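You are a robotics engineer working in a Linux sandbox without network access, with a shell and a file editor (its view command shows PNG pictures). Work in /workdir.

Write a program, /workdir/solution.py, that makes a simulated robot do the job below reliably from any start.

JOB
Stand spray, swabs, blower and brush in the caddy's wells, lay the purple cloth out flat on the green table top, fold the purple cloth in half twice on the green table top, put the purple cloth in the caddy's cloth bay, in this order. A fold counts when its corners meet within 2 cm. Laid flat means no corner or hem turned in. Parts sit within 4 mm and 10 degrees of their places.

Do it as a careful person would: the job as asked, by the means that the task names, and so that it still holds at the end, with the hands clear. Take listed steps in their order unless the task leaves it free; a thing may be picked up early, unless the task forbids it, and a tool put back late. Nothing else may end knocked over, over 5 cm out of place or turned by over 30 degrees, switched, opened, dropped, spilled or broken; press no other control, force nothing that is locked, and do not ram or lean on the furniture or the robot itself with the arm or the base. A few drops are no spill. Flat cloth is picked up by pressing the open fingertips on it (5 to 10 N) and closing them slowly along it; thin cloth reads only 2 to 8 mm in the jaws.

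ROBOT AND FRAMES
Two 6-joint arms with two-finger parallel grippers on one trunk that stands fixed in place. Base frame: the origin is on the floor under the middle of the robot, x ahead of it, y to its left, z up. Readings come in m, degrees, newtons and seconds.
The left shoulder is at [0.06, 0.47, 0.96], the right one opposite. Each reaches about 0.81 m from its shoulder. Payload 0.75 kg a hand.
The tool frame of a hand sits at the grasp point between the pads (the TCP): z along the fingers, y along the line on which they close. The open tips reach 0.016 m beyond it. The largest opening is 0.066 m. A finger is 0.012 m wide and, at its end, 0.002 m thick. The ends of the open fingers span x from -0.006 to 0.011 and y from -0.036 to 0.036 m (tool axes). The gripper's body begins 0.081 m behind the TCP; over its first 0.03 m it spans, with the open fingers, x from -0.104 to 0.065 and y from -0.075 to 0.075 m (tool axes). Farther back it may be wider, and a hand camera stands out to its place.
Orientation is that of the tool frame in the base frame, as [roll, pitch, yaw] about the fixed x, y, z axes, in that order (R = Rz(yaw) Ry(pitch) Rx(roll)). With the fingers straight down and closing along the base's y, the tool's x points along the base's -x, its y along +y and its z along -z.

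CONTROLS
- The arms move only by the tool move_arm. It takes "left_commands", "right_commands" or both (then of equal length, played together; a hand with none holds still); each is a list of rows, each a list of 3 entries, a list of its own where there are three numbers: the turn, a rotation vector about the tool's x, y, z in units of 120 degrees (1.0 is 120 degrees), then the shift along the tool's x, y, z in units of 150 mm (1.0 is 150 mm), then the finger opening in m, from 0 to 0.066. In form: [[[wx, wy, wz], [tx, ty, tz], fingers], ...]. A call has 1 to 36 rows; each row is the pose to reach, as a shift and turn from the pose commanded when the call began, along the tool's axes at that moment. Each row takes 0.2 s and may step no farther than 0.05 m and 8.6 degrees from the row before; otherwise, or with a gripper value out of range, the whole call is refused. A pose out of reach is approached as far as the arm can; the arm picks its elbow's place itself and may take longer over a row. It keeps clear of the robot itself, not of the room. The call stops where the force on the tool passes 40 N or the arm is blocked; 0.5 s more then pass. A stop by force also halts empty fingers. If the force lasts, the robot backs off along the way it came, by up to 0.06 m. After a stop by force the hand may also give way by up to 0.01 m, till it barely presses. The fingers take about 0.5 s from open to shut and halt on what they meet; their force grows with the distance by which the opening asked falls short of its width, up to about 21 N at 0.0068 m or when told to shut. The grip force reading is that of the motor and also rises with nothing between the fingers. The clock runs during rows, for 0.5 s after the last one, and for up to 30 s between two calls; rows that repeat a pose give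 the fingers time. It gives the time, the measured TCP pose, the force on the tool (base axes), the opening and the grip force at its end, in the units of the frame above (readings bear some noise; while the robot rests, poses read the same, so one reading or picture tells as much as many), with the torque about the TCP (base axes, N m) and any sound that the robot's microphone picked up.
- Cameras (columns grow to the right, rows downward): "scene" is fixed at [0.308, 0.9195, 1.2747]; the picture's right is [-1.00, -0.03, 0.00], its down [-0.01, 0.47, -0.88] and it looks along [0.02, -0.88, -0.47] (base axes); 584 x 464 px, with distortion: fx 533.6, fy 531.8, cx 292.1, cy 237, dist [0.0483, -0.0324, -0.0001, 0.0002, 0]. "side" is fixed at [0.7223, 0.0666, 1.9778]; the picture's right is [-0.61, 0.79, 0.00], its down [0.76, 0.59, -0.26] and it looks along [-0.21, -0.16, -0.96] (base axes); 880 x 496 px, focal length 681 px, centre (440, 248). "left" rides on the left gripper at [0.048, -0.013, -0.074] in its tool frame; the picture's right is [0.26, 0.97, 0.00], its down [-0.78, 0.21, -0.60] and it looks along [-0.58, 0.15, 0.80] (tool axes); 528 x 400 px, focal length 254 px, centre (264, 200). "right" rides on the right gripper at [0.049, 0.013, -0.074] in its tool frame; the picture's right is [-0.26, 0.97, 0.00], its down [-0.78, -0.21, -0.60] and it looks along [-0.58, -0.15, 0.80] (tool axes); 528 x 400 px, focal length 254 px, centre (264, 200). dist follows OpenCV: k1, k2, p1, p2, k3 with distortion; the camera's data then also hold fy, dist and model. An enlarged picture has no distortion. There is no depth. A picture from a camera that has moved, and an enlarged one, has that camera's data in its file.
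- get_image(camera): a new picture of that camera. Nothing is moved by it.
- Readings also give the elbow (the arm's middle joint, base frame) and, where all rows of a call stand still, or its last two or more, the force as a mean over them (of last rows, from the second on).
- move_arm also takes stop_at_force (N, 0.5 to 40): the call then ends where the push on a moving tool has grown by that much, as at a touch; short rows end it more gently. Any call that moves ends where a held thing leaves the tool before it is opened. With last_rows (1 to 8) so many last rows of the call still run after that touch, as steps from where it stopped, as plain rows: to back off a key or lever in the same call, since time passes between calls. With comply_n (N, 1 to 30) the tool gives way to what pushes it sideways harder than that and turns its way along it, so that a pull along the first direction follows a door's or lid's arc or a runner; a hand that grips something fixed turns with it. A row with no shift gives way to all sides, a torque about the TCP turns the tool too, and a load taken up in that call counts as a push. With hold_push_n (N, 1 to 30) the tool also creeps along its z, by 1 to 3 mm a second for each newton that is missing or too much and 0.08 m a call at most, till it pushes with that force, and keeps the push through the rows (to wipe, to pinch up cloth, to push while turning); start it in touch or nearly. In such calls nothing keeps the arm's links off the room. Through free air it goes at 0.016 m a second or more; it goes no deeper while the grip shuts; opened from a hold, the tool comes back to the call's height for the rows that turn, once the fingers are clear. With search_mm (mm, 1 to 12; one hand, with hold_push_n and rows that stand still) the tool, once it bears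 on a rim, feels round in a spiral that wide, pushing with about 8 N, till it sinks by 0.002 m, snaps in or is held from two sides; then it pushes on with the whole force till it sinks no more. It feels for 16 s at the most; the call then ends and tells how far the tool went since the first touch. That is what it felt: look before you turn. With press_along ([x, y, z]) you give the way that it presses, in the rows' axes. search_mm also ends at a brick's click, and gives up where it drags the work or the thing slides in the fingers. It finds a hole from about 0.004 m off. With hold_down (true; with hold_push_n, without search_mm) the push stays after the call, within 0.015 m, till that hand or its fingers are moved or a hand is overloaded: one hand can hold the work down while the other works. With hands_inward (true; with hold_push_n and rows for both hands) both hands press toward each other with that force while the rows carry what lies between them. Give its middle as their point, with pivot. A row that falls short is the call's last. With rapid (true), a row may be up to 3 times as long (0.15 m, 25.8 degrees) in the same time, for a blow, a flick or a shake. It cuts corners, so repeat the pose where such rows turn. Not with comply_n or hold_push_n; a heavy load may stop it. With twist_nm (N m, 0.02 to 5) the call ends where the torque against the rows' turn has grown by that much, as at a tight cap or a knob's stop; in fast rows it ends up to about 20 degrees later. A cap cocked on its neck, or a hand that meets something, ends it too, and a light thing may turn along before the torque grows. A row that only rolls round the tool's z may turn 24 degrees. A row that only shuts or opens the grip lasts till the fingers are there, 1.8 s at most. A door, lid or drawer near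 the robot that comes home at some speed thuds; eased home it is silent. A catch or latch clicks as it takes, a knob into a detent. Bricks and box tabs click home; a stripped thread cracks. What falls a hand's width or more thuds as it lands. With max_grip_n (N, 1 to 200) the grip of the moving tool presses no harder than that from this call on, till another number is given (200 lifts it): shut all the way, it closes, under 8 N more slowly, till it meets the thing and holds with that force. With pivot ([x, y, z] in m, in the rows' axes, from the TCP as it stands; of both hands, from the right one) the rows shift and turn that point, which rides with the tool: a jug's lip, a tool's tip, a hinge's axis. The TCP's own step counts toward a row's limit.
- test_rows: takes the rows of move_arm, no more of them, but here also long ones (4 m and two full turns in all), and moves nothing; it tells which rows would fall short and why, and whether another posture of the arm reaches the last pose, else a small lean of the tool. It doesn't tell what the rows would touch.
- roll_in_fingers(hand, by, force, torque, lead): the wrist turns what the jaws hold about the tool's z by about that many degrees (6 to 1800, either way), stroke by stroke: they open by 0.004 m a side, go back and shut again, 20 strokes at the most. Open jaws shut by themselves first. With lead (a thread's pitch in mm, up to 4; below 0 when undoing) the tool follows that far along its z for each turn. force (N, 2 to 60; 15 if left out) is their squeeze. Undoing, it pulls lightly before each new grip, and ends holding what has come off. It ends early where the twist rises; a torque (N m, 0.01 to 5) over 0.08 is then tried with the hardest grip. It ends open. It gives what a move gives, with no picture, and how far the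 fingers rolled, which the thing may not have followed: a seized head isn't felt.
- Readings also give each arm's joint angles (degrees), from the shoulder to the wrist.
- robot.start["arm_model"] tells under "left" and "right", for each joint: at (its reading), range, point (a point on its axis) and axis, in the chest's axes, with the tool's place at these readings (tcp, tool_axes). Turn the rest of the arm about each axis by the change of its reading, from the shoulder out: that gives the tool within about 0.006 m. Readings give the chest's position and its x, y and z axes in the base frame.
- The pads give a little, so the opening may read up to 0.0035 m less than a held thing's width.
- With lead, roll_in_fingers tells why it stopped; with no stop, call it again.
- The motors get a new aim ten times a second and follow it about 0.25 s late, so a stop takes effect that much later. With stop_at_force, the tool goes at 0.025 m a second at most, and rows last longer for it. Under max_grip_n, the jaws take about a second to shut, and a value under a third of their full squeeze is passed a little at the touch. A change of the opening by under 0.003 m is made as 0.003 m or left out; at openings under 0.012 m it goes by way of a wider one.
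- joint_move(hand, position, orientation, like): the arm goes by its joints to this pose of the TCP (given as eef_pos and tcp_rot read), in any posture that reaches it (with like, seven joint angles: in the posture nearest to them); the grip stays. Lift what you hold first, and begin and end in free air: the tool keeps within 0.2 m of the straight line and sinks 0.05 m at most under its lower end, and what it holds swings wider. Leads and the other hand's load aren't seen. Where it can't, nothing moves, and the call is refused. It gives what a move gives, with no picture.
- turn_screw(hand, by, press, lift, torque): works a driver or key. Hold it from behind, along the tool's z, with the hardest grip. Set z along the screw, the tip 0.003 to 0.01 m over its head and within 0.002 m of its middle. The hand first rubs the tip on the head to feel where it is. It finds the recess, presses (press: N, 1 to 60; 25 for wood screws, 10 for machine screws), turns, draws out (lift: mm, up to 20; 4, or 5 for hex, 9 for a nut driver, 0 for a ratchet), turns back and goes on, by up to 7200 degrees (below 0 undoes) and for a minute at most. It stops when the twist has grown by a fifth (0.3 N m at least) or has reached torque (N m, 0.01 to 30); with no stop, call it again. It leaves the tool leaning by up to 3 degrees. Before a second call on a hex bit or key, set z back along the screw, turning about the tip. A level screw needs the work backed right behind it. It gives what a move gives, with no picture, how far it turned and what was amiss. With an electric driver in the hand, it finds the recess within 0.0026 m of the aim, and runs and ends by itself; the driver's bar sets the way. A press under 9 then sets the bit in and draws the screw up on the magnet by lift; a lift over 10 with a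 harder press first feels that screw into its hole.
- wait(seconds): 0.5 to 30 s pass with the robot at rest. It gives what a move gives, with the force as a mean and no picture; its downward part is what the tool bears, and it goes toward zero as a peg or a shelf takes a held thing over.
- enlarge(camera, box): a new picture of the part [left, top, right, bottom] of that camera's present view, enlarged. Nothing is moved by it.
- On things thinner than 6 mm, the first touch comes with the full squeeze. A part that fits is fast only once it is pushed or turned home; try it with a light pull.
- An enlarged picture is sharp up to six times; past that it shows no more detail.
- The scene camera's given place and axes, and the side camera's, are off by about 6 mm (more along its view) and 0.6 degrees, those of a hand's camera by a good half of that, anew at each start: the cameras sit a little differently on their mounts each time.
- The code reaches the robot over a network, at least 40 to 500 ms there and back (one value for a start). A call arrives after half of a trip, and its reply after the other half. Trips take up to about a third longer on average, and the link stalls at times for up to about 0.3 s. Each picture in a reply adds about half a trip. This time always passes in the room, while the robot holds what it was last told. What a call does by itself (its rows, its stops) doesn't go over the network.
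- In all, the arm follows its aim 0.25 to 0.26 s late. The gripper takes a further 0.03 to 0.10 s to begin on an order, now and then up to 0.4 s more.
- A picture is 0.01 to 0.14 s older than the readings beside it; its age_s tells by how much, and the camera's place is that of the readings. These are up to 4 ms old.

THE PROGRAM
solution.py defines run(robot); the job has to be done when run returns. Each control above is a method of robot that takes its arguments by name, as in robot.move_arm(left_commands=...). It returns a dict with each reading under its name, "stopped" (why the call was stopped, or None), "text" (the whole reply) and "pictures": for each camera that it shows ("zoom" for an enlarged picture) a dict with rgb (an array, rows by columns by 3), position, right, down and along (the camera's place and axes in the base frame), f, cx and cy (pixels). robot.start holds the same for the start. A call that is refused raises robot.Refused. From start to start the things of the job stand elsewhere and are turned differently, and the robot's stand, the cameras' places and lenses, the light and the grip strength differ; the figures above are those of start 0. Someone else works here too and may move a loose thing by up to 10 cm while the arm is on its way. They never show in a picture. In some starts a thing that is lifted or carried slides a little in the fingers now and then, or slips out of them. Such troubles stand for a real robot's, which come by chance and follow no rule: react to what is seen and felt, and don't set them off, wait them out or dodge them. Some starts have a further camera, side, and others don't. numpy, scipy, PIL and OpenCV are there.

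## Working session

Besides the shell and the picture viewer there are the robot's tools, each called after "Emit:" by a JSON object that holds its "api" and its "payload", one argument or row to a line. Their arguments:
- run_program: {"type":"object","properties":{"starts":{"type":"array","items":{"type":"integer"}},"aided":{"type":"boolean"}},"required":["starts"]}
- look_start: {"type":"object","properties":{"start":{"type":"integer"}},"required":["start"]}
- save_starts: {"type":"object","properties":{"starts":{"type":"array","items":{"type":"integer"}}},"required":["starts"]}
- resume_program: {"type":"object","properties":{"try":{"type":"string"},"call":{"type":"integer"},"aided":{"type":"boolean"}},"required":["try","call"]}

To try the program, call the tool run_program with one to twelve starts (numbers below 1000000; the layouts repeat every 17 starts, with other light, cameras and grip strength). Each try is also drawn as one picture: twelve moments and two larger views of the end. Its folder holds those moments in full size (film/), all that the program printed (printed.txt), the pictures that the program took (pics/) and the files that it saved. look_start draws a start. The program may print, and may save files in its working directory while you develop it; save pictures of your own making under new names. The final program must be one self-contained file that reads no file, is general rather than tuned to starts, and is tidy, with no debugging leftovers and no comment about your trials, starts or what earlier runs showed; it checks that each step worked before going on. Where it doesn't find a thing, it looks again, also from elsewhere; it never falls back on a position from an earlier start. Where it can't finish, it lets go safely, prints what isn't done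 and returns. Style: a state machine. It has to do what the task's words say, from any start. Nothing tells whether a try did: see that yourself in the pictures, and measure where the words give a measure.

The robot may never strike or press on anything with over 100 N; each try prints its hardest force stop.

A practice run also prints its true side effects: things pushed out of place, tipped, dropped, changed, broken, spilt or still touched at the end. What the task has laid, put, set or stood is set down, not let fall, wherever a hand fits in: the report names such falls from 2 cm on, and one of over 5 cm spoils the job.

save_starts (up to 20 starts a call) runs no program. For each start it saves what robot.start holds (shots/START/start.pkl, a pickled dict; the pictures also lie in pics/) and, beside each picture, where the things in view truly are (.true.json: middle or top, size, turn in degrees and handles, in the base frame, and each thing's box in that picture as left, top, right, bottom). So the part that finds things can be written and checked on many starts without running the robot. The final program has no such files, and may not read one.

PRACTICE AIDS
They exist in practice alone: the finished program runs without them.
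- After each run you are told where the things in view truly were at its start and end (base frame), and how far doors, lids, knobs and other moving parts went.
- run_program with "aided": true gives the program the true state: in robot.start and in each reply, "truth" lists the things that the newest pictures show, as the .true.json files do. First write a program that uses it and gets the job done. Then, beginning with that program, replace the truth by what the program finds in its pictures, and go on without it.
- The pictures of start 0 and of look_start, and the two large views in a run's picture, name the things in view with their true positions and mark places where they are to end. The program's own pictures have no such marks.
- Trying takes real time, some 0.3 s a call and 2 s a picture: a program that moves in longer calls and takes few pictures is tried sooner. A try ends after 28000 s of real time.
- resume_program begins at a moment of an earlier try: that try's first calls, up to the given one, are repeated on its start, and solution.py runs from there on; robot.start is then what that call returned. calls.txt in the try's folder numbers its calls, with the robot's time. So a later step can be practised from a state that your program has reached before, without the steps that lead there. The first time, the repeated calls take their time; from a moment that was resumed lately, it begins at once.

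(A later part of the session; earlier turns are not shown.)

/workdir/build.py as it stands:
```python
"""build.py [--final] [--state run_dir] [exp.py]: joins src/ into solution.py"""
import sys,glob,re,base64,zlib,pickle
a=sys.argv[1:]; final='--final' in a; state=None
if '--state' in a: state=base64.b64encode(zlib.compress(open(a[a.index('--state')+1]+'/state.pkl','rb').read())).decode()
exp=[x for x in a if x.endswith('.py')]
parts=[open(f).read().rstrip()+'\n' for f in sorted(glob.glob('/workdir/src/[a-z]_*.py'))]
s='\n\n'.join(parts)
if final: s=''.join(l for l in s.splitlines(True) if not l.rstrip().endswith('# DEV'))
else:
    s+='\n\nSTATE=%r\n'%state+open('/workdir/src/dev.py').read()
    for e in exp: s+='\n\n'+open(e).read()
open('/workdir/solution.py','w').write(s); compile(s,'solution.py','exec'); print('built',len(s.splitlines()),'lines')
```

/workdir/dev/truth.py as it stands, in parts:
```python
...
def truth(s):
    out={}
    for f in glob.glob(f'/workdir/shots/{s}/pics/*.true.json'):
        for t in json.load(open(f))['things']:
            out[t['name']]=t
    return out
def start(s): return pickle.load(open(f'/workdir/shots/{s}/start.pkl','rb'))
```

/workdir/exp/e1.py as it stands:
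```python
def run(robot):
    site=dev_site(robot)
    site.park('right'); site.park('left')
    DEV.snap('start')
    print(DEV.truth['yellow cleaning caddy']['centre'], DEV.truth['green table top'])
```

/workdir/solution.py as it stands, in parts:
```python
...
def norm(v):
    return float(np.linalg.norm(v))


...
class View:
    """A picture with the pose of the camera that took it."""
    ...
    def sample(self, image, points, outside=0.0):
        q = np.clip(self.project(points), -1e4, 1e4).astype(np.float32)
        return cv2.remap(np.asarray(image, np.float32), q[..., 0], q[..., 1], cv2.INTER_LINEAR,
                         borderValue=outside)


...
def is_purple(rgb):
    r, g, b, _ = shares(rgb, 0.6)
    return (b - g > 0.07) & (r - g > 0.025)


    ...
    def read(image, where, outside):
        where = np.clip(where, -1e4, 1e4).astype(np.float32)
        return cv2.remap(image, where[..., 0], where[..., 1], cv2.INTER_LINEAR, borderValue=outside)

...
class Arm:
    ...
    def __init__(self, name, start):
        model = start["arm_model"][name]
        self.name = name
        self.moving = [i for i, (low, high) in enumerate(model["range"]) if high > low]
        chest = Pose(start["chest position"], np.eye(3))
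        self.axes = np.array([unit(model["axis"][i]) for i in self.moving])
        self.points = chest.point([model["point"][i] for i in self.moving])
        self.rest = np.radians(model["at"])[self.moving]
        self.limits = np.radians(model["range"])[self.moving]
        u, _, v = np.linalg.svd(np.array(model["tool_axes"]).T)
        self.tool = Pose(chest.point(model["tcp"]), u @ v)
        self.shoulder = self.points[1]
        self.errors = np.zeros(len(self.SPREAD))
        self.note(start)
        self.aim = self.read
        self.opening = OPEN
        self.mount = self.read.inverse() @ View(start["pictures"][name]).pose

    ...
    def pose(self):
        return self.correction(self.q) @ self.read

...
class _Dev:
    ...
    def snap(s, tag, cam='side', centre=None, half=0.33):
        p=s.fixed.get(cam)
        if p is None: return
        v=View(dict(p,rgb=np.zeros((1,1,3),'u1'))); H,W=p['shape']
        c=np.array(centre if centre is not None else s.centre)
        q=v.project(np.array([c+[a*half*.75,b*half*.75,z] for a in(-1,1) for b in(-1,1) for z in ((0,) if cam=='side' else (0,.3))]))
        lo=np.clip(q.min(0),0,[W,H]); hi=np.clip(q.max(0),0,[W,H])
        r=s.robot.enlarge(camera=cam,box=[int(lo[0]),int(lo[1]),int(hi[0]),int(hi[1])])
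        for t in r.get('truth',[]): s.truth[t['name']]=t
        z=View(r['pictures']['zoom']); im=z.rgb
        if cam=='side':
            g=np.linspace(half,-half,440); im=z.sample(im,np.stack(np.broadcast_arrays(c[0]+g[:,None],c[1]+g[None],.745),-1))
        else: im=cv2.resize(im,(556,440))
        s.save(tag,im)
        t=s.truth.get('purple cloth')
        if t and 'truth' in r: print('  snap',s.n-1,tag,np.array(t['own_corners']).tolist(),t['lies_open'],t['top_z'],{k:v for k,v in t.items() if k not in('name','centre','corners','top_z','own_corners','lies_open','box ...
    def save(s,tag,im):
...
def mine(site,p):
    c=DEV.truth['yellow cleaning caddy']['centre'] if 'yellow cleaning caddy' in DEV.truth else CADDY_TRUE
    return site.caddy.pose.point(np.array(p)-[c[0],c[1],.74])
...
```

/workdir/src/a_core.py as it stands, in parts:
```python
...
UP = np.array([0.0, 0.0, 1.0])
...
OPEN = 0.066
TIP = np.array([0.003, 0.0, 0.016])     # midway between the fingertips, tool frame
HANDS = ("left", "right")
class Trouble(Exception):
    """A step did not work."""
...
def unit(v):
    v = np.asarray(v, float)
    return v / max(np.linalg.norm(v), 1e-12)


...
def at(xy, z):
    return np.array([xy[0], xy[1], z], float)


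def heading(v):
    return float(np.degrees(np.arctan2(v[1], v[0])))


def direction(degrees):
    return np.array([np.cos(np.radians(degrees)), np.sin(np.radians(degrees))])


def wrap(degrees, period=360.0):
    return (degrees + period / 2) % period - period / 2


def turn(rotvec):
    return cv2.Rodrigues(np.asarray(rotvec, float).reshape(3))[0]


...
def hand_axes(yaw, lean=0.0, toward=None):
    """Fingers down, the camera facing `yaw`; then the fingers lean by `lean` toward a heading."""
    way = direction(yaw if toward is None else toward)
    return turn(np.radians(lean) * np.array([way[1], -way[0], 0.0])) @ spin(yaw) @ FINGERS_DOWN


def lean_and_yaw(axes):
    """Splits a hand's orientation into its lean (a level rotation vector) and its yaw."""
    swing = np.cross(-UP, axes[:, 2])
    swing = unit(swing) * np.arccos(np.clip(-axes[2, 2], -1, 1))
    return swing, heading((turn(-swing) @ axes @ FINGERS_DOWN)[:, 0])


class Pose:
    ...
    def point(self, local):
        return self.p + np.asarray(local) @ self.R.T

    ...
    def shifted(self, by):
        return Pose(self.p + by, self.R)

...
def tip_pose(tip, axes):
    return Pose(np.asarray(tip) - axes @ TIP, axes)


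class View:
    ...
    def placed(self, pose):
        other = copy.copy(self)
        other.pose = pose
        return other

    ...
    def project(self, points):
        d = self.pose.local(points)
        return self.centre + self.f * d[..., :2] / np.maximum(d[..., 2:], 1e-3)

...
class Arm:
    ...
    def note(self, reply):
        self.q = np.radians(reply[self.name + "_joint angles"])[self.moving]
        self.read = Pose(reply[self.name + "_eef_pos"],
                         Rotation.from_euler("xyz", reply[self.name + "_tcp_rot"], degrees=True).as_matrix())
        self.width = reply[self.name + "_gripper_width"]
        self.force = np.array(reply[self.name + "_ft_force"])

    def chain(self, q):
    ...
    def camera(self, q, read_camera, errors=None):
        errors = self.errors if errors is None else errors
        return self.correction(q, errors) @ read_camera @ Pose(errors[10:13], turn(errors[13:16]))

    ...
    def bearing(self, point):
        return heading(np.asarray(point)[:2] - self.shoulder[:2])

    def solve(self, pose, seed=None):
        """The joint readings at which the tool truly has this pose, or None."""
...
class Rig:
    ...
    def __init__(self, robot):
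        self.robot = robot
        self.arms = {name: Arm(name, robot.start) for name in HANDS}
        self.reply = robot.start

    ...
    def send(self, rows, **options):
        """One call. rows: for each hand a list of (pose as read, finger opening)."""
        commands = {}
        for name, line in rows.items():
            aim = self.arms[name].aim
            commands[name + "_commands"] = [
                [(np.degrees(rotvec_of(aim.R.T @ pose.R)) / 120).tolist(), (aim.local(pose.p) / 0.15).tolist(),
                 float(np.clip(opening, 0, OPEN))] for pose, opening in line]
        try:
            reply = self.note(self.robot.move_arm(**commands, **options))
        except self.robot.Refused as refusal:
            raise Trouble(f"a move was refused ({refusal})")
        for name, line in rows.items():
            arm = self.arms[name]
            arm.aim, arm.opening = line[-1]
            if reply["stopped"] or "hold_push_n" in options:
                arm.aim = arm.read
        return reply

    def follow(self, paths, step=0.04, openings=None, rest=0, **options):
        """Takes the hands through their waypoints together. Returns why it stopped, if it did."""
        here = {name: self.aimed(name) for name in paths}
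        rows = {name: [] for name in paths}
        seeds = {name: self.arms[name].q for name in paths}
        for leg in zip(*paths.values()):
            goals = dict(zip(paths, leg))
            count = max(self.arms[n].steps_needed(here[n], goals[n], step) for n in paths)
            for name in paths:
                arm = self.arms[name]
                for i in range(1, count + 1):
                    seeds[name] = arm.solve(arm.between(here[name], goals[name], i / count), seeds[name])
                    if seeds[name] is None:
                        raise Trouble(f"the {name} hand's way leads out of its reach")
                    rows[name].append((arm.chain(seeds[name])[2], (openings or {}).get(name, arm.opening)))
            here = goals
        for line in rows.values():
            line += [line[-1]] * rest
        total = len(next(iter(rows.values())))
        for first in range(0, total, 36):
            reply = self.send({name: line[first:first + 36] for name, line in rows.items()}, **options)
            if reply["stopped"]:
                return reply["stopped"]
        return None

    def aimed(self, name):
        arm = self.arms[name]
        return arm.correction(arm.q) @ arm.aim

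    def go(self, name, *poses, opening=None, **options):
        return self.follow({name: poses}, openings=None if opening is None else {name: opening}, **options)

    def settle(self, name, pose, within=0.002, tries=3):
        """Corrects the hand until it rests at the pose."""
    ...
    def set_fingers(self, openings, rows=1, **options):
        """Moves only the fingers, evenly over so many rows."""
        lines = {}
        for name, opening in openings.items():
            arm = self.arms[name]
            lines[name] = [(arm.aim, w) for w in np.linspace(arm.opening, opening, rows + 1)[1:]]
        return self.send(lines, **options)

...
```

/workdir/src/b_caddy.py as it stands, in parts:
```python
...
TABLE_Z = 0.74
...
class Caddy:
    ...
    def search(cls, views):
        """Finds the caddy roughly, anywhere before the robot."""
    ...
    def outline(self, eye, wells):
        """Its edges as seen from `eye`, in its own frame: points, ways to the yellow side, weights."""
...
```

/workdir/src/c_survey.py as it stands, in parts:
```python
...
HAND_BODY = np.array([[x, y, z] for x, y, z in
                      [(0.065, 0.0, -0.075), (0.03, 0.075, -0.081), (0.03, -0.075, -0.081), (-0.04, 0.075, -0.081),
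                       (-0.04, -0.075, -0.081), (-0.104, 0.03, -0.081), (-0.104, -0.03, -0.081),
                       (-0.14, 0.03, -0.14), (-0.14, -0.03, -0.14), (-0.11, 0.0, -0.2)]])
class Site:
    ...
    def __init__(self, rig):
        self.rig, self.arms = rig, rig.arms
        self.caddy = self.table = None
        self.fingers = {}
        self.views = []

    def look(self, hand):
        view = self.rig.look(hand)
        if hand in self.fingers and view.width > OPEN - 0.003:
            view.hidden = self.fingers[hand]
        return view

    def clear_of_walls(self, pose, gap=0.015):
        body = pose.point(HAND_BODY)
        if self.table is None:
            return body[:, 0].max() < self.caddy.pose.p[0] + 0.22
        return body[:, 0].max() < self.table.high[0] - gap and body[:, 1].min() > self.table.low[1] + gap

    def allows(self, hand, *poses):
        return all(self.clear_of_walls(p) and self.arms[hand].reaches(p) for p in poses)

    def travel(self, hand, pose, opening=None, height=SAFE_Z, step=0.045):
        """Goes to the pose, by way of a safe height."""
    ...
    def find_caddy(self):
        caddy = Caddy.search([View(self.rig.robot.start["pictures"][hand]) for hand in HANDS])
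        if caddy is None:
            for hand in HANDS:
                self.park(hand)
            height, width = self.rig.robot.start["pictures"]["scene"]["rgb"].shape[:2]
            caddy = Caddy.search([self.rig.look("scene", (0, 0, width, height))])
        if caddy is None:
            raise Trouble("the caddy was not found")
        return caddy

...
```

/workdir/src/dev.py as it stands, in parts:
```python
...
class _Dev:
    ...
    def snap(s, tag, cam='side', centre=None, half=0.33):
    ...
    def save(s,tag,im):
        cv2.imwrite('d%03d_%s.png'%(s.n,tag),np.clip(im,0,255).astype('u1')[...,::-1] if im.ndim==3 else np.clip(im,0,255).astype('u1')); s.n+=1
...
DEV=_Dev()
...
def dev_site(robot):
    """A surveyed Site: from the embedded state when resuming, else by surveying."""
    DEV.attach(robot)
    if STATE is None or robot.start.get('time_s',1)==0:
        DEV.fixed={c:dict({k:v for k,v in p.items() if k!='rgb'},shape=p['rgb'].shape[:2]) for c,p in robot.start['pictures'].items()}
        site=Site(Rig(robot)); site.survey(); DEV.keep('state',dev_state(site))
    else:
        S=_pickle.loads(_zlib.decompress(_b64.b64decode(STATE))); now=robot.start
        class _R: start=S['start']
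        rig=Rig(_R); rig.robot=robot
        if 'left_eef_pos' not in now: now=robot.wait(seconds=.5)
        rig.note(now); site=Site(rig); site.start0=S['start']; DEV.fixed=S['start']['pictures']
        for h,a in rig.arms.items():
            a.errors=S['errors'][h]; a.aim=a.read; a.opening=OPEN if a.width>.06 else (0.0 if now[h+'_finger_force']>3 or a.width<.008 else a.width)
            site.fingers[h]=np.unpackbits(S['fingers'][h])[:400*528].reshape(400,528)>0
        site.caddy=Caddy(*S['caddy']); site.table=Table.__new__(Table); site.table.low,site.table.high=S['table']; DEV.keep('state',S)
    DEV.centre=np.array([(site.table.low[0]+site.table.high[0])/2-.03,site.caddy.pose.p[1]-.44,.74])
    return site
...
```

View /workdir/dev/m.png

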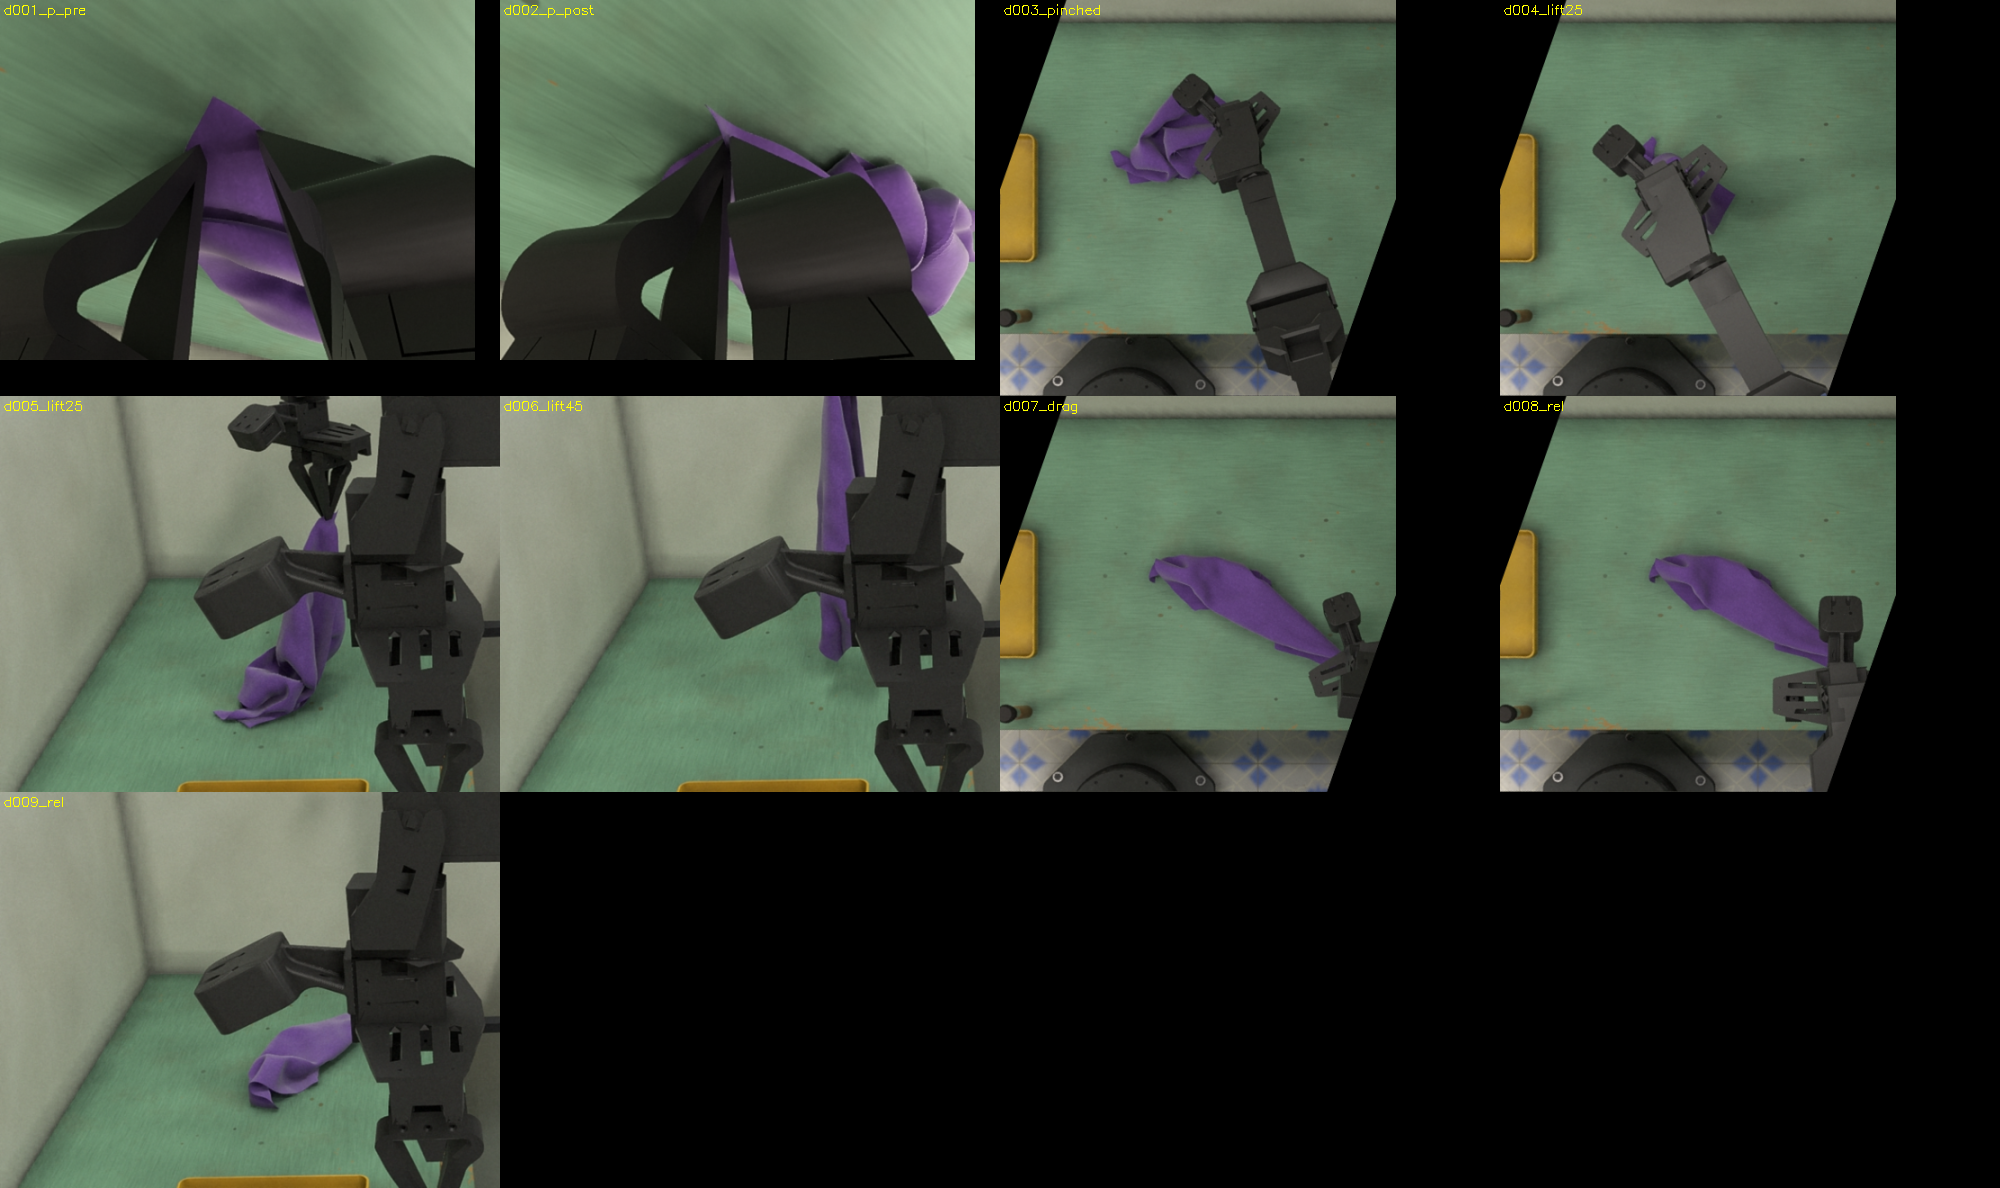

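```bash
cd /workdir
python3 - <<'E'
import sys; sys.path.insert(0,'/workdir'); sys.path.insert(0,'/workdir/dev')
from solution import *; from truth import *
ims=[]
for s in range(17):
    best=None
    for k in (s,s+17):
        d=start(k); v=View(d['pictures']['side']); t=truth(k)['purple cloth']; c=np.array(t['centre'])
        g=np.linspace(.17,-.17,340); G=np.stack(np.broadcast_arrays(c[0]+g[:,None]*.8,c[1]+g[None],.742),-1); G=np.stack(np.broadcast_arrays(c[0]+g[34:-34,None],c[1]+g[None],.742),-1)
        im=v.sample(v.rgb,G); sc=is_purple(im.astype('u1')).sum()/norm(v.pose.p-c)**.7
        if best is None or sc>best[0]: best=(sc,im,t,c)
    _,im,t,c=best; im=np.clip(im*1.25,0,255).astype('u1')[...,::-1].copy()
    for i,p in enumerate(t['own_corners']):
        q=(int(170-(p[1]-c[1])*1000),int(136-(p[0]-c[0])*1000)); cv2.circle(im,q,5,(0,255,255),1)
    cv2.putText(im,str(s),(3,18),0,.6,(0,0,255),2); ims.append(im)
ims+=[ims[0]*0]
cv2.imwrite('/workdir/dev/m.png',np.vstack([np.hstack(ims[i:i+6]) for i in(0,6,12)]))
E
```

```text
(no output)
```

View /workdir/dev/m.png

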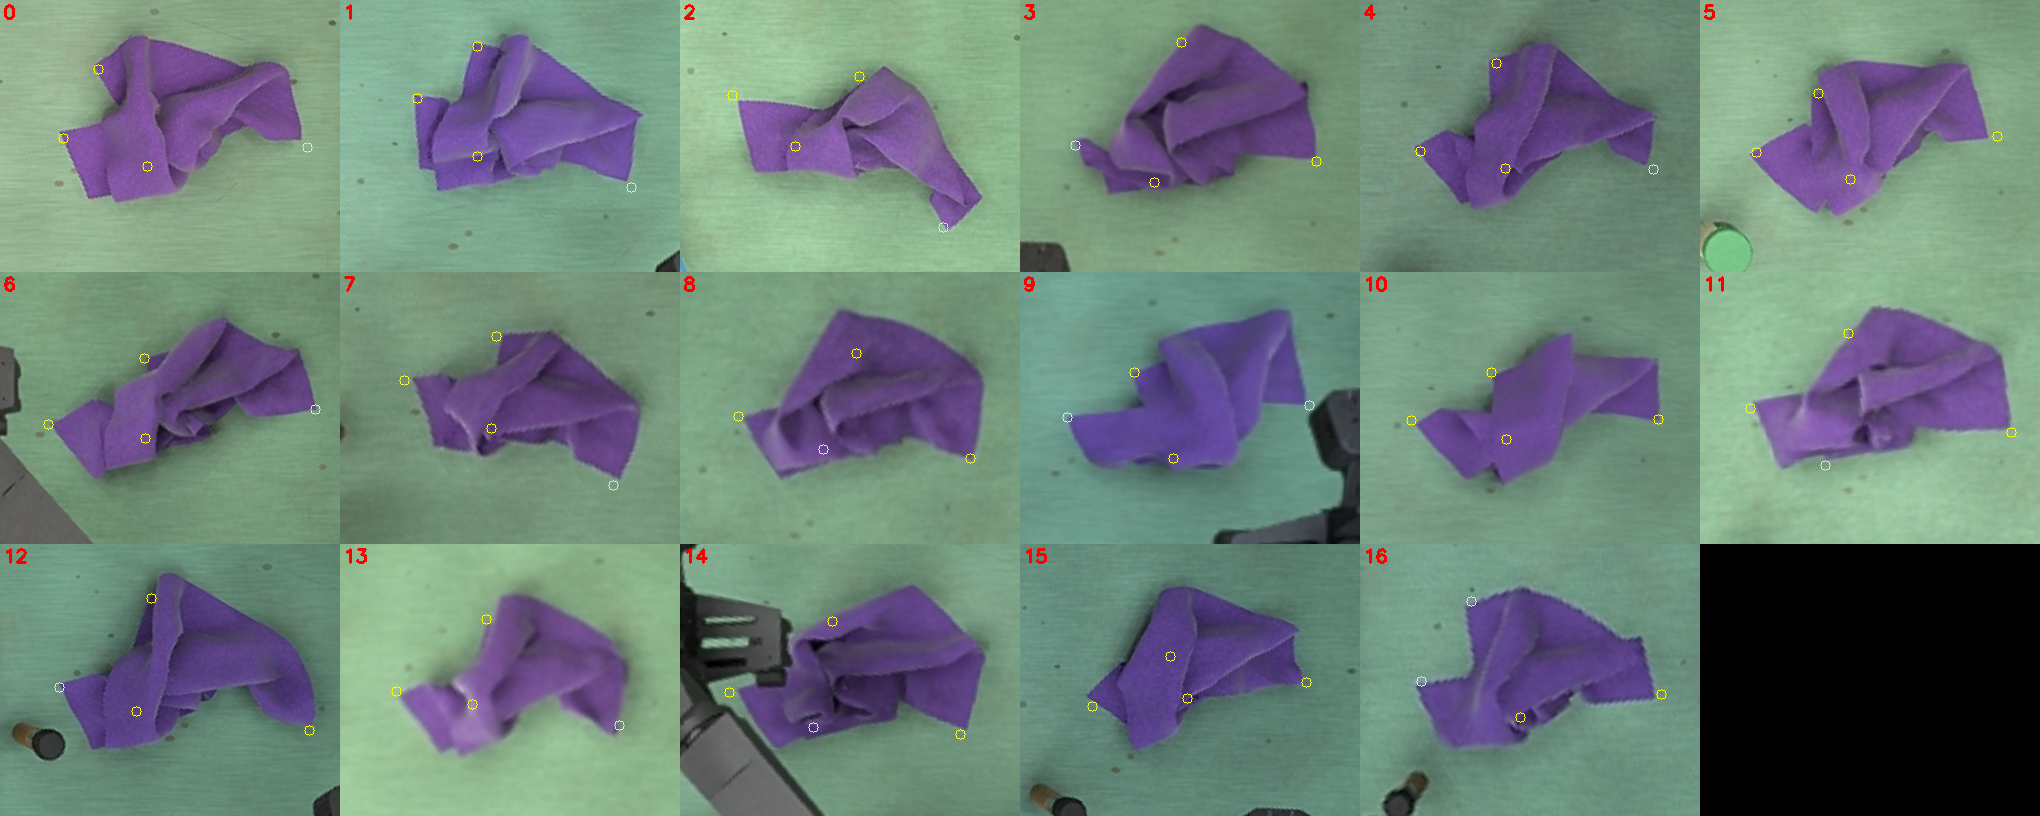

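```bash
cd /workdir; python3 - <<'E'
s=open('src/c_survey.py').read()
old=s[s.index("    def look(self, hand):"):s.index("    def clear_of_walls")]
new='''    def look(self, hand, around=None):
        """A picture from the hand, enlarged to the given points if there are any."""
        arm = self.arms[hand]
        box = None
        if around is not None:
            pixels = self.plain[hand].placed(arm.camera(arm.q, arm.read @ arm.mount)).project(around)
            size = np.array(self.plain[hand].rgb.shape[1::-1])
            half = np.clip((np.ptp(pixels, axis=0) / size).max(), 0.2, 1.0) * size / 2
            middle = np.clip((pixels.min(0) + pixels.max(0)) / 2, half, size - half)
            box = np.r_[middle - half, middle + half]
        view = self.rig.look(hand, box)
        if hand in self.fingers and view.width > OPEN - 0.003:
            scale = view.f / self.plain[hand].f
            shift = view.centre - scale * self.plain[hand].centre
            view.hidden = cv2.warpAffine(np.uint8(self.fingers[hand]), np.c_[scale * np.eye(2), shift],
                                         view.rgb.shape[1::-1], flags=cv2.INTER_NEAREST) > 0
        return view

'''
s=s.replace(old,new).replace("        self.fingers = {}\n","        self.plain = {hand: View(rig.start[\"pictures\"][hand]) for hand in HANDS}\n        self.fingers = {}\n")
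s=s.replace('Caddy.search([View(self.rig.robot.start["pictures"][hand]) for hand in HANDS])','Caddy.search(list(self.plain.values()))').replace('self.rig.robot.start["pictures"]["scene"]','self.rig.start["pictures"]["scene"]')
open('src/c_survey.py','w').write(s)
s=open('src/a_core.py').read()
s=s.replace("        self.robot = robot\n","        self.robot, self.start = robot, robot.start\n")
s=s.replace("""            if reply["stopped"] or "hold_push_n" in options:
                arm.aim = arm.read
""","""            if reply["stopped"]:
                arm.aim = arm.read
""")
s=s.replace("""        self.force = np.array(reply[self.name + "_ft_force"])
""","""        self.squeeze = reply[self.name + "_finger_force"]
        self.force = np.array(reply[self.name + "_ft_force"])
""")
open('src/a_core.py','w').write(s)
s=open('src/dev.py').read()
s=s.replace("now=robot.start\n","now=robot.start\n        for h in HANDS: S['start']['pictures'][h]['rgb']=np.zeros((400,528,3),'u1')\n")
open('src/dev.py','w').write(s)
E
cat > src/e_clothsight.py <<'E'
# ------------------------------------------------------------------ seeing the cloth

CLOTH_Z = TABLE_Z + 0.002


def purpleness(rgb):
    """Near 1 on the cloth, 0 off it, passing through one half at its edge."""
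    f = cv2.GaussianBlur(rgb.astype(np.float32), (0, 0), 0.6)
    tint = (0.5 * (f[..., 0] + f[..., 2]) - f[..., 1]) / (f.sum(2) + 20)
    near = ndimage.binary_dilation(ndimage.binary_opening(is_purple(rgb)), iterations=2)
    return np.clip(0.5 + (tint - 0.012) / 0.08, 0, 1) * near


class Corner:
    """A point of the cloth's outline that sticks out."""

    def __init__(self, tip, inward, angle, quality):
        self.tip, self.inward, self.angle, self.quality = tip, inward, angle, quality

    def inside(self, depth):
        return self.tip + depth * self.inward


class Footprint:
    """Where the cloth lies: the part of a level plane that no view shows bare."""

    def __init__(self, views, middle, half, cell=0.001, z=CLOTH_Z):
        self.cell, self.origin, self.z = cell, np.asarray(middle)[:2] - half, z
        steps = np.arange(int(2 * half / cell)) * cell
        grid = np.stack(np.broadcast_arrays(self.origin[0] + steps[None], self.origin[1] + steps[:, None], z), -1)
        self.layers = np.array([view.sample(purpleness(view.rgb), grid) for view in views])
        self.seen = np.array([view.sample(~view.hidden, grid) > 0.99 for view in views])
        self.pictures = [view.sample(view.rgb, grid) for view in views]
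        self.known = self.seen.any(0)
        level = np.where(self.seen, self.layers, 1).min(0) * self.known
        labels, count = ndimage.label(level > 0.5)
        sizes = np.bincount(labels.ravel())[1:]
        self.mask = ndimage.binary_fill_holes(labels == 1 + sizes.argmax()) if count else labels > 0
        self.area = self.mask.sum() * cell ** 2
        self.found = self.area > 3e-4
        if self.found:
            contour = max(cv2.findContours(np.uint8(self.mask), cv2.RETR_EXTERNAL, cv2.CHAIN_APPROX_NONE)[0], key=len)
            self.outline = self.evenly(self.origin + contour[:, 0] * cell)
            self.middle = self.origin + np.array(ndimage.center_of_mass(self.mask))[::-1] * cell

    @staticmethod
    def evenly(points):
        """The closed line again, counter-clockwise, with a point every millimetre."""
        points = ndimage.gaussian_filter1d(points, 1.0, axis=0, mode="wrap")
        if cv2.contourArea(np.float32(points), True) < 0:
            points = points[::-1]
        points = np.r_[points, points[:1]]
        length = np.r_[0, np.cumsum(np.linalg.norm(np.diff(points, axis=0), axis=1))]
        marks = np.arange(0, length[-1], 0.001)
        return np.c_[np.interp(marks, length, points[:, 0]), np.interp(marks, length, points[:, 1])]

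    def read(self, image, points):
        cells = (np.asarray(points, float) - self.origin) / self.cell
        return ndimage.map_coordinates(np.asarray(image, np.float32), [cells[..., 1], cells[..., 0]], order=1)

    @property
    def whole(self):
        """Whether the outline runs everywhere against something that was seen."""
        return self.read(ndimage.binary_erosion(self.known, iterations=3), self.outline).mean() > 0.995

    def corners(self, leg=22):
        """The points that stick out, the likeliest true corner first."""
        line, count = self.outline, len(self.outline)
        before, after = line - np.roll(line, 12, 0), np.roll(line, -12, 0) - line
        bend = np.arctan2(before[:, 0] * after[:, 1] - before[:, 1] * after[:, 0], (before * after).sum(1))
        peaks = np.nonzero((bend > 0.7) & (bend == ndimage.maximum_filter1d(bend, 21, mode="wrap")))[0]
        corners = []
        for i in peaks:
            sides, crooked = [], 0.0
            for sign in (-1, 1):
                points = line[(i + sign * np.arange(4, leg + 1)) % count]
                way = np.linalg.svd(points - points.mean(0))[2][0]
                way *= np.sign(way @ (points[-1] - points[0]))
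                crooked = max(crooked, np.std((points - points.mean(0)) @ [way[1], -way[0]]))
                sides.append((points.mean(0), way))
            (p, a), (q, b) = sides
            angle = np.degrees(np.arccos(np.clip(a @ b, -1, 1)))
            if not 30 < angle < 140:
                continue
            tip, inward = p + a * np.linalg.solve(np.c_[a, -b], q - p)[0], unit(a + b)
            blunt = np.linalg.norm(line - tip, axis=1).min()
            corner = Corner(tip, inward, angle, 0.0)
            corner.blunt, corner.crooked = blunt, crooked
            corner.raised, corner.uneven = self.raised(tip, a, b), self.uneven(tip, a, b)
            corner.quality = float(np.exp(-0.5 * (((angle - 90) / 12) ** 2 + (max(blunt - 0.002, 0) / 0.002) ** 2
                                                  + (crooked / 0.0012) ** 2 + (corner.raised / 0.004) ** 2
                                                  + (corner.uneven / 0.08) ** 2)))
            corners.append(corner)
        return sorted(corners, key=lambda c: -c.quality)

    def raised(self, tip, a, b):
        """How much the views disagree about a corner's two edges: they agree only at the table's level."""
        worst = 0.0
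        for along, other in ((a, b), (b, a)):
            out = -unit(other - along * (other @ along))
            strip = tip + np.arange(0.002, 0.02, 0.002)[:, None, None] * along + np.arange(-0.003, 0.015, 0.001)[:, None] * out
            widths = [self.read(layer, strip).sum(1).mean() * 0.001
                      for layer, seen in zip(self.layers, self.seen) if self.read(seen, strip).min() > 0.5]
            if widths:
                worst = max(worst, np.ptp(widths))
        return worst

    def uneven(self, tip, a, b):
        """How much the shade varies within a corner; a single flat layer is evenly lit."""
        u, v = np.meshgrid(*[np.arange(0.004, 0.024, 0.001)] * 2)
        patch = tip + u[..., None] * a + v[..., None] * b
        shades = [self.read(cv2.GaussianBlur(picture[..., 1], (0, 0), 1.0), patch)
                  for picture, seen in zip(self.pictures, self.seen) if self.read(seen, patch).min() > 0.5]
        return float(np.median([s.std() / (s.mean() + 5) for s in shades])) if shades else 0.1
E
cat >> src/dev.py <<'E'
def dev_foot(tag,fp,site=None,marks=(),size=440):
    im=np.clip(np.where(fp.seen[0][...,None],fp.pictures[0],fp.pictures[-1])*1.25,0,255).astype('u1').copy()
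    px=lambda p:tuple(np.round((np.asarray(p)[:2]-fp.origin)/fp.cell).astype(int))
    if fp.found:
        for p in fp.outline[::3]: cv2.circle(im,px(p),0,(255,255,255),-1)
    if site is not None and 'purple cloth' in DEV.truth:
        for p in DEV.mine(site,DEV.truth['purple cloth']['own_corners']): cv2.circle(im,px(p),5,(255,255,0),1)
    for a,b in marks: cv2.arrowedLine(im,px(a),px(b),(0,255,255),2,tipLength=.1)
    im=np.ascontiguousarray(im.transpose(1,0,2)[::-1,::-1]); n=im.shape[0]
    for c in (fp.corners() if fp.found else []):
        q=n-1-np.array(px(c.tip))[::-1]; cv2.putText(im,'%d'%(c.quality*100),tuple(int(t) for t in q-[6,4]),0,.5,(255,40,40),2 if c.quality>.2 else 1)
    DEV.save(tag,cv2.resize(im,(size,size),interpolation=cv2.INTER_AREA))
def _mine(site,p):
    if 'yellow cleaning caddy' in DEV.truth: c=DEV.truth['yellow cleaning caddy']['centre']
    else: c=np.round((site.caddy.place[:2]-[0,.04])/.05)*.05+[0,.04]
    return site.caddy.pose.point(np.array(p)-[c[0],c[1],.74])
DEV.mine=_mine; DEV.foot=dev_foot
E
cat > exp/common.py <<'E'
def tcorners(site): return DEV.mine(site,DEV.truth['purple cloth']['own_corners'])
def best_axes(site,hand,tips,inward=None,leans=(0,10,20,30,40,46),both=True):
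    arm=site.arms[hand]; b=arm.bearing(tips[0])
    for lean in leans:
        yaws=[b] if inward is None else sorted([inward,inward+180][:1+both],key=lambda y:abs(wrap(y-b)))
        for yaw in yaws:
            for sg in (1,-1):
                R=hand_axes(yaw,lean*sg)
                if all(site.allows(hand,tip_pose(at(t,TABLE_Z-.005),R),tip_pose(at(t,TABLE_Z+.05),R)) for t in tips) and (R@(HAND_BODY-TIP).T)[2].min()>.012: return R
    raise Trouble('no axes')
def pinch(site,hand,xy,R,w=0.025,push=6,rows=2,tag=None,lift=.035):
    rig=site.rig; arm=site.arms[hand]
    above=tip_pose(at(xy,TABLE_Z+.05),R); site.travel(hand,above,opening=w,height=TABLE_Z+.12)
    low=tip_pose(at(xy,TABLE_Z+.008),R); rig.go(hand,low,step=.02); rig.settle(hand,low)
    r=rig.send({hand:[(arm.aim,w)]*5},hold_push_n=push,press_along=(-UP@arm.aim.R).tolist()); t0=arm.pose.tip
    if tag: DEV.save(tag+'_pre',rig.look(hand).rgb)
    r=rig.set_fingers({hand:0},rows=rows,hold_push_n=push,press_along=(-UP@arm.aim.R).tolist()); t1=arm.pose.tip
    rig.go(hand,rig.aimed(hand).shifted(UP*lift),step=.02); arm.aim=arm.read
    print('pinch',hand,'off',((t0-low.tip)*1000).round(),((t1-low.tip)*1000).round(),((arm.pose.tip-low.tip)*1000).round(),arm.width,arm.squeeze,rig.reply['stopped'])
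    if tag: DEV.save(tag+'_post',rig.look(hand).rgb)
    return arm.squeeze>10
def overhead(site,hand,target,offset,height):
    arm=site.arms[hand]; line=arm.mount.R@unit([0,.2,1])
    for h in np.arange(height,.25,-.04):
        eye=at(target[:2]+offset*h,TABLE_Z+h); look=unit(at(target,TABLE_Z)-eye)
        for sp in (150,120,90,-90,-120,-150,0):
            R=hand_axes(arm.bearing(eye)+sp); d=R@line
            R=turn(unit(np.cross(d,look))*np.arccos(d@look))@R; pose=Pose(eye-R@arm.mount.p,R)
            if site.allows(hand,pose): return pose
def scan(site,mid,tag='scan',half=.27):
    views=[]
    ring=np.array([at(mid[:2]+half*direction(a),TABLE_Z) for a in range(0,360,45)])
    for a in (180,300,60):
        pose=overhead(site,'right',mid,.27*direction(a)+[-.08,0],.5)
        site.travel('right',pose,opening=OPEN); views.append(site.look('right',ring)); 
    DEV.truth.update({t['name']:t for t in site.rig.robot.wait(seconds=.5).get('truth',[])})
    for v in views: DEV.view(tag,v)
    fp=Footprint(views,mid,half); DEV.foot(tag,fp,site)
    T=tcorners(site)
    print(tag,'area %.2f'%(fp.area/.09),fp.whole,'open',DEV.truth['purple cloth']['lies_open'],T.round(3).tolist())
    for c in fp.corners():
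        d=np.linalg.norm(T[:,:2]-c.tip,axis=1); c.true=d.argmin() if d.min()<.012 else None
        if c.quality>.1 or c.true is not None: print('    ',c.true,c.tip.round(3),'q%.2f a%.0f b%.1f c%.1f r%.1f u%.3f d%.1f'%(c.quality,c.angle,c.blunt*1e3,c.crooked*1e3,c.raised*1e3,c.uneven,d.min()*1e3))
    return fp
def find(site,fp,i):
    T=tcorners(site)[i,:2]; c=min(fp.corners(),key=lambda c:norm(c.tip-T))
    if norm(c.tip-T)>.015: print('corner',i,'hidden'); return Corner(T,unit(fp.middle-T),90,0)
    return c
def pull(site,c,to,inward=None,high=.04,tag=None):
    g=c.inside(.027); R=best_axes(site,'right',[g],heading(c.inward))
    if not pinch(site,'right',g,R,tag=tag): site.rig.set_fingers({'right':OPEN}); return False
    inward=c.inward if inward is None else inward
    flip=wrap(lean_and_yaw(R)[1]-heading(c.inward)); e=np.array(to)+.027*inward
    R2=best_axes(site,'right',[e],heading(inward)+flip,both=False)
    site.rig.go('right',tip_pose(at((g*2+e)/3,TABLE_Z+high),R),tip_pose(at(e,TABLE_Z+.03),R2),tip_pose(at(e,TABLE_Z+.008),R2),step=.03)
    site.rig.set_fingers({'right':.03}); site.rig.go('right',tip_pose(at(e,TABLE_Z+.08),R2))
    return True
E
cat > exp/e3.py <<'E'
def run(robot):
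    site=dev_site(robot); rig=site.rig; DEV.snap('s')
    fp=scan(site,np.array([.58,-.22]))
    pull(site,find(site,fp,2),[.38,-.44],direction(45))
    fp=scan(site,fp.middle)
    pull(site,find(site,fp,0),[.66,-.12],direction(225))
    fp=scan(site,fp.middle)
    pull(site,find(site,fp,1),[.36,-.14],direction(-45))
    fp=scan(site,fp.middle)
    pull(site,find(site,fp,3),[.68,-.42],direction(135))
    fp=scan(site,fp.middle)
E
python3 build.py --state runs/007_start3 exp/common.py exp/e3.py
```

```text
built 1015 lines
```

Emit:
{"api": "resume_program", "payload": {
  "try": "007_start3",
  "call": 39,
  "aided": true
}}

```text
start 3: the program crashed; ended at 60 s after 5 calls; force stops 0; side effects: none; picture: runs/009_start3/film.png
truly, at the start (base frame, m): blue spray bottle middle [0.345, 0.308, 0.79], turned 56.0 degrees; white swab pot middle [0.314, 0.147, 0.777], turned -174.0 degrees; red dust blower middle [0.334, 0.236, 0.794], turned -68.0 degrees; dusting brush middle [0.306, 0.041, 0.793], turned -149.0 degrees; purple cloth middle [0.588, -0.215, 0.753], its own corners [[0.579, -0.1, 0.75], [0.541, -0.179, 0.741], [0.562, -0.341, 0.741], [0.681, -0.206, 0.741]], 24% lying open; green table top top [0.536, -0.108, 0.74], turned 90.0 degrees; caddy's cloth bay top [0.5, 0.126, 0.744], turned -90.0 degrees; yellow cleaning caddy middle [0.5, 0.19, 0.753], turned -90.0 degrees
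truly, at the end (base frame, m): blue spray bottle middle [0.345, 0.308, 0.79], turned 56.0 degrees; white swab pot middle [0.314, 0.147, 0.777], turned -174.0 degrees; red dust blower middle [0.334, 0.236, 0.794], turned -68.0 degrees; dusting brush middle [0.306, 0.041, 0.793], turned -149.0 degrees; purple cloth middle [0.588, -0.215, 0.753], its own corners [[0.579, -0.1, 0.75], [0.541, -0.179, 0.741], [0.562, -0.341, 0.741], [0.681, -0.206, 0.741]], 24% lying open; green table top top [0.536, -0.108, 0.74], turned 90.0 degrees; caddy's cloth bay top [0.5, 0.126, 0.744], turned -90.0 degrees; yellow cleaning caddy middle [0.5, 0.19, 0.753], turned -90.0 degrees
  snap 0 s [[0.579, -0.1, 0.75], [0.541, -0.179, 0.741], [0.562, -0.341, 0.741], [0.681, -0.206, 0.741]] 0.24 0.79 {}
Traceback (most recent call last):
  File "solution.py", line 1007, in run
    fp=scan(site,np.array([.58,-.22]))
  File "solution.py", line 980, in scan
    site.travel('right',pose,opening=OPEN); views.append(site.look('right',ring));
    ~~~~~~~~~~~^^^^^^^^^^^^^^^^^^^^^^^^^^^
  File "solution.py", line 654, in travel
    stopped = self.rig.go(hand, *way, pose, opening=opening, step=step)
  File "solution.py", line 359, in go
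    return self.follow({name: poses}, openings=None if opening is None else {name: opening}, **options)
           ~~~~~~~~~~~^^^^^^^^^^^^^^^^^^^^^^^^^^^^^^^^^^^^^^^^^^^^^^^^^^^^^^^^^^^^^^^^^^^^^^^^^^^^^^^^^
  File "solution.py", line 342, in follow
    raise Trouble(f"the {name} hand's way leads out of its reach")
<run_path>.Trouble: the right hand's way leads out of its reach
```

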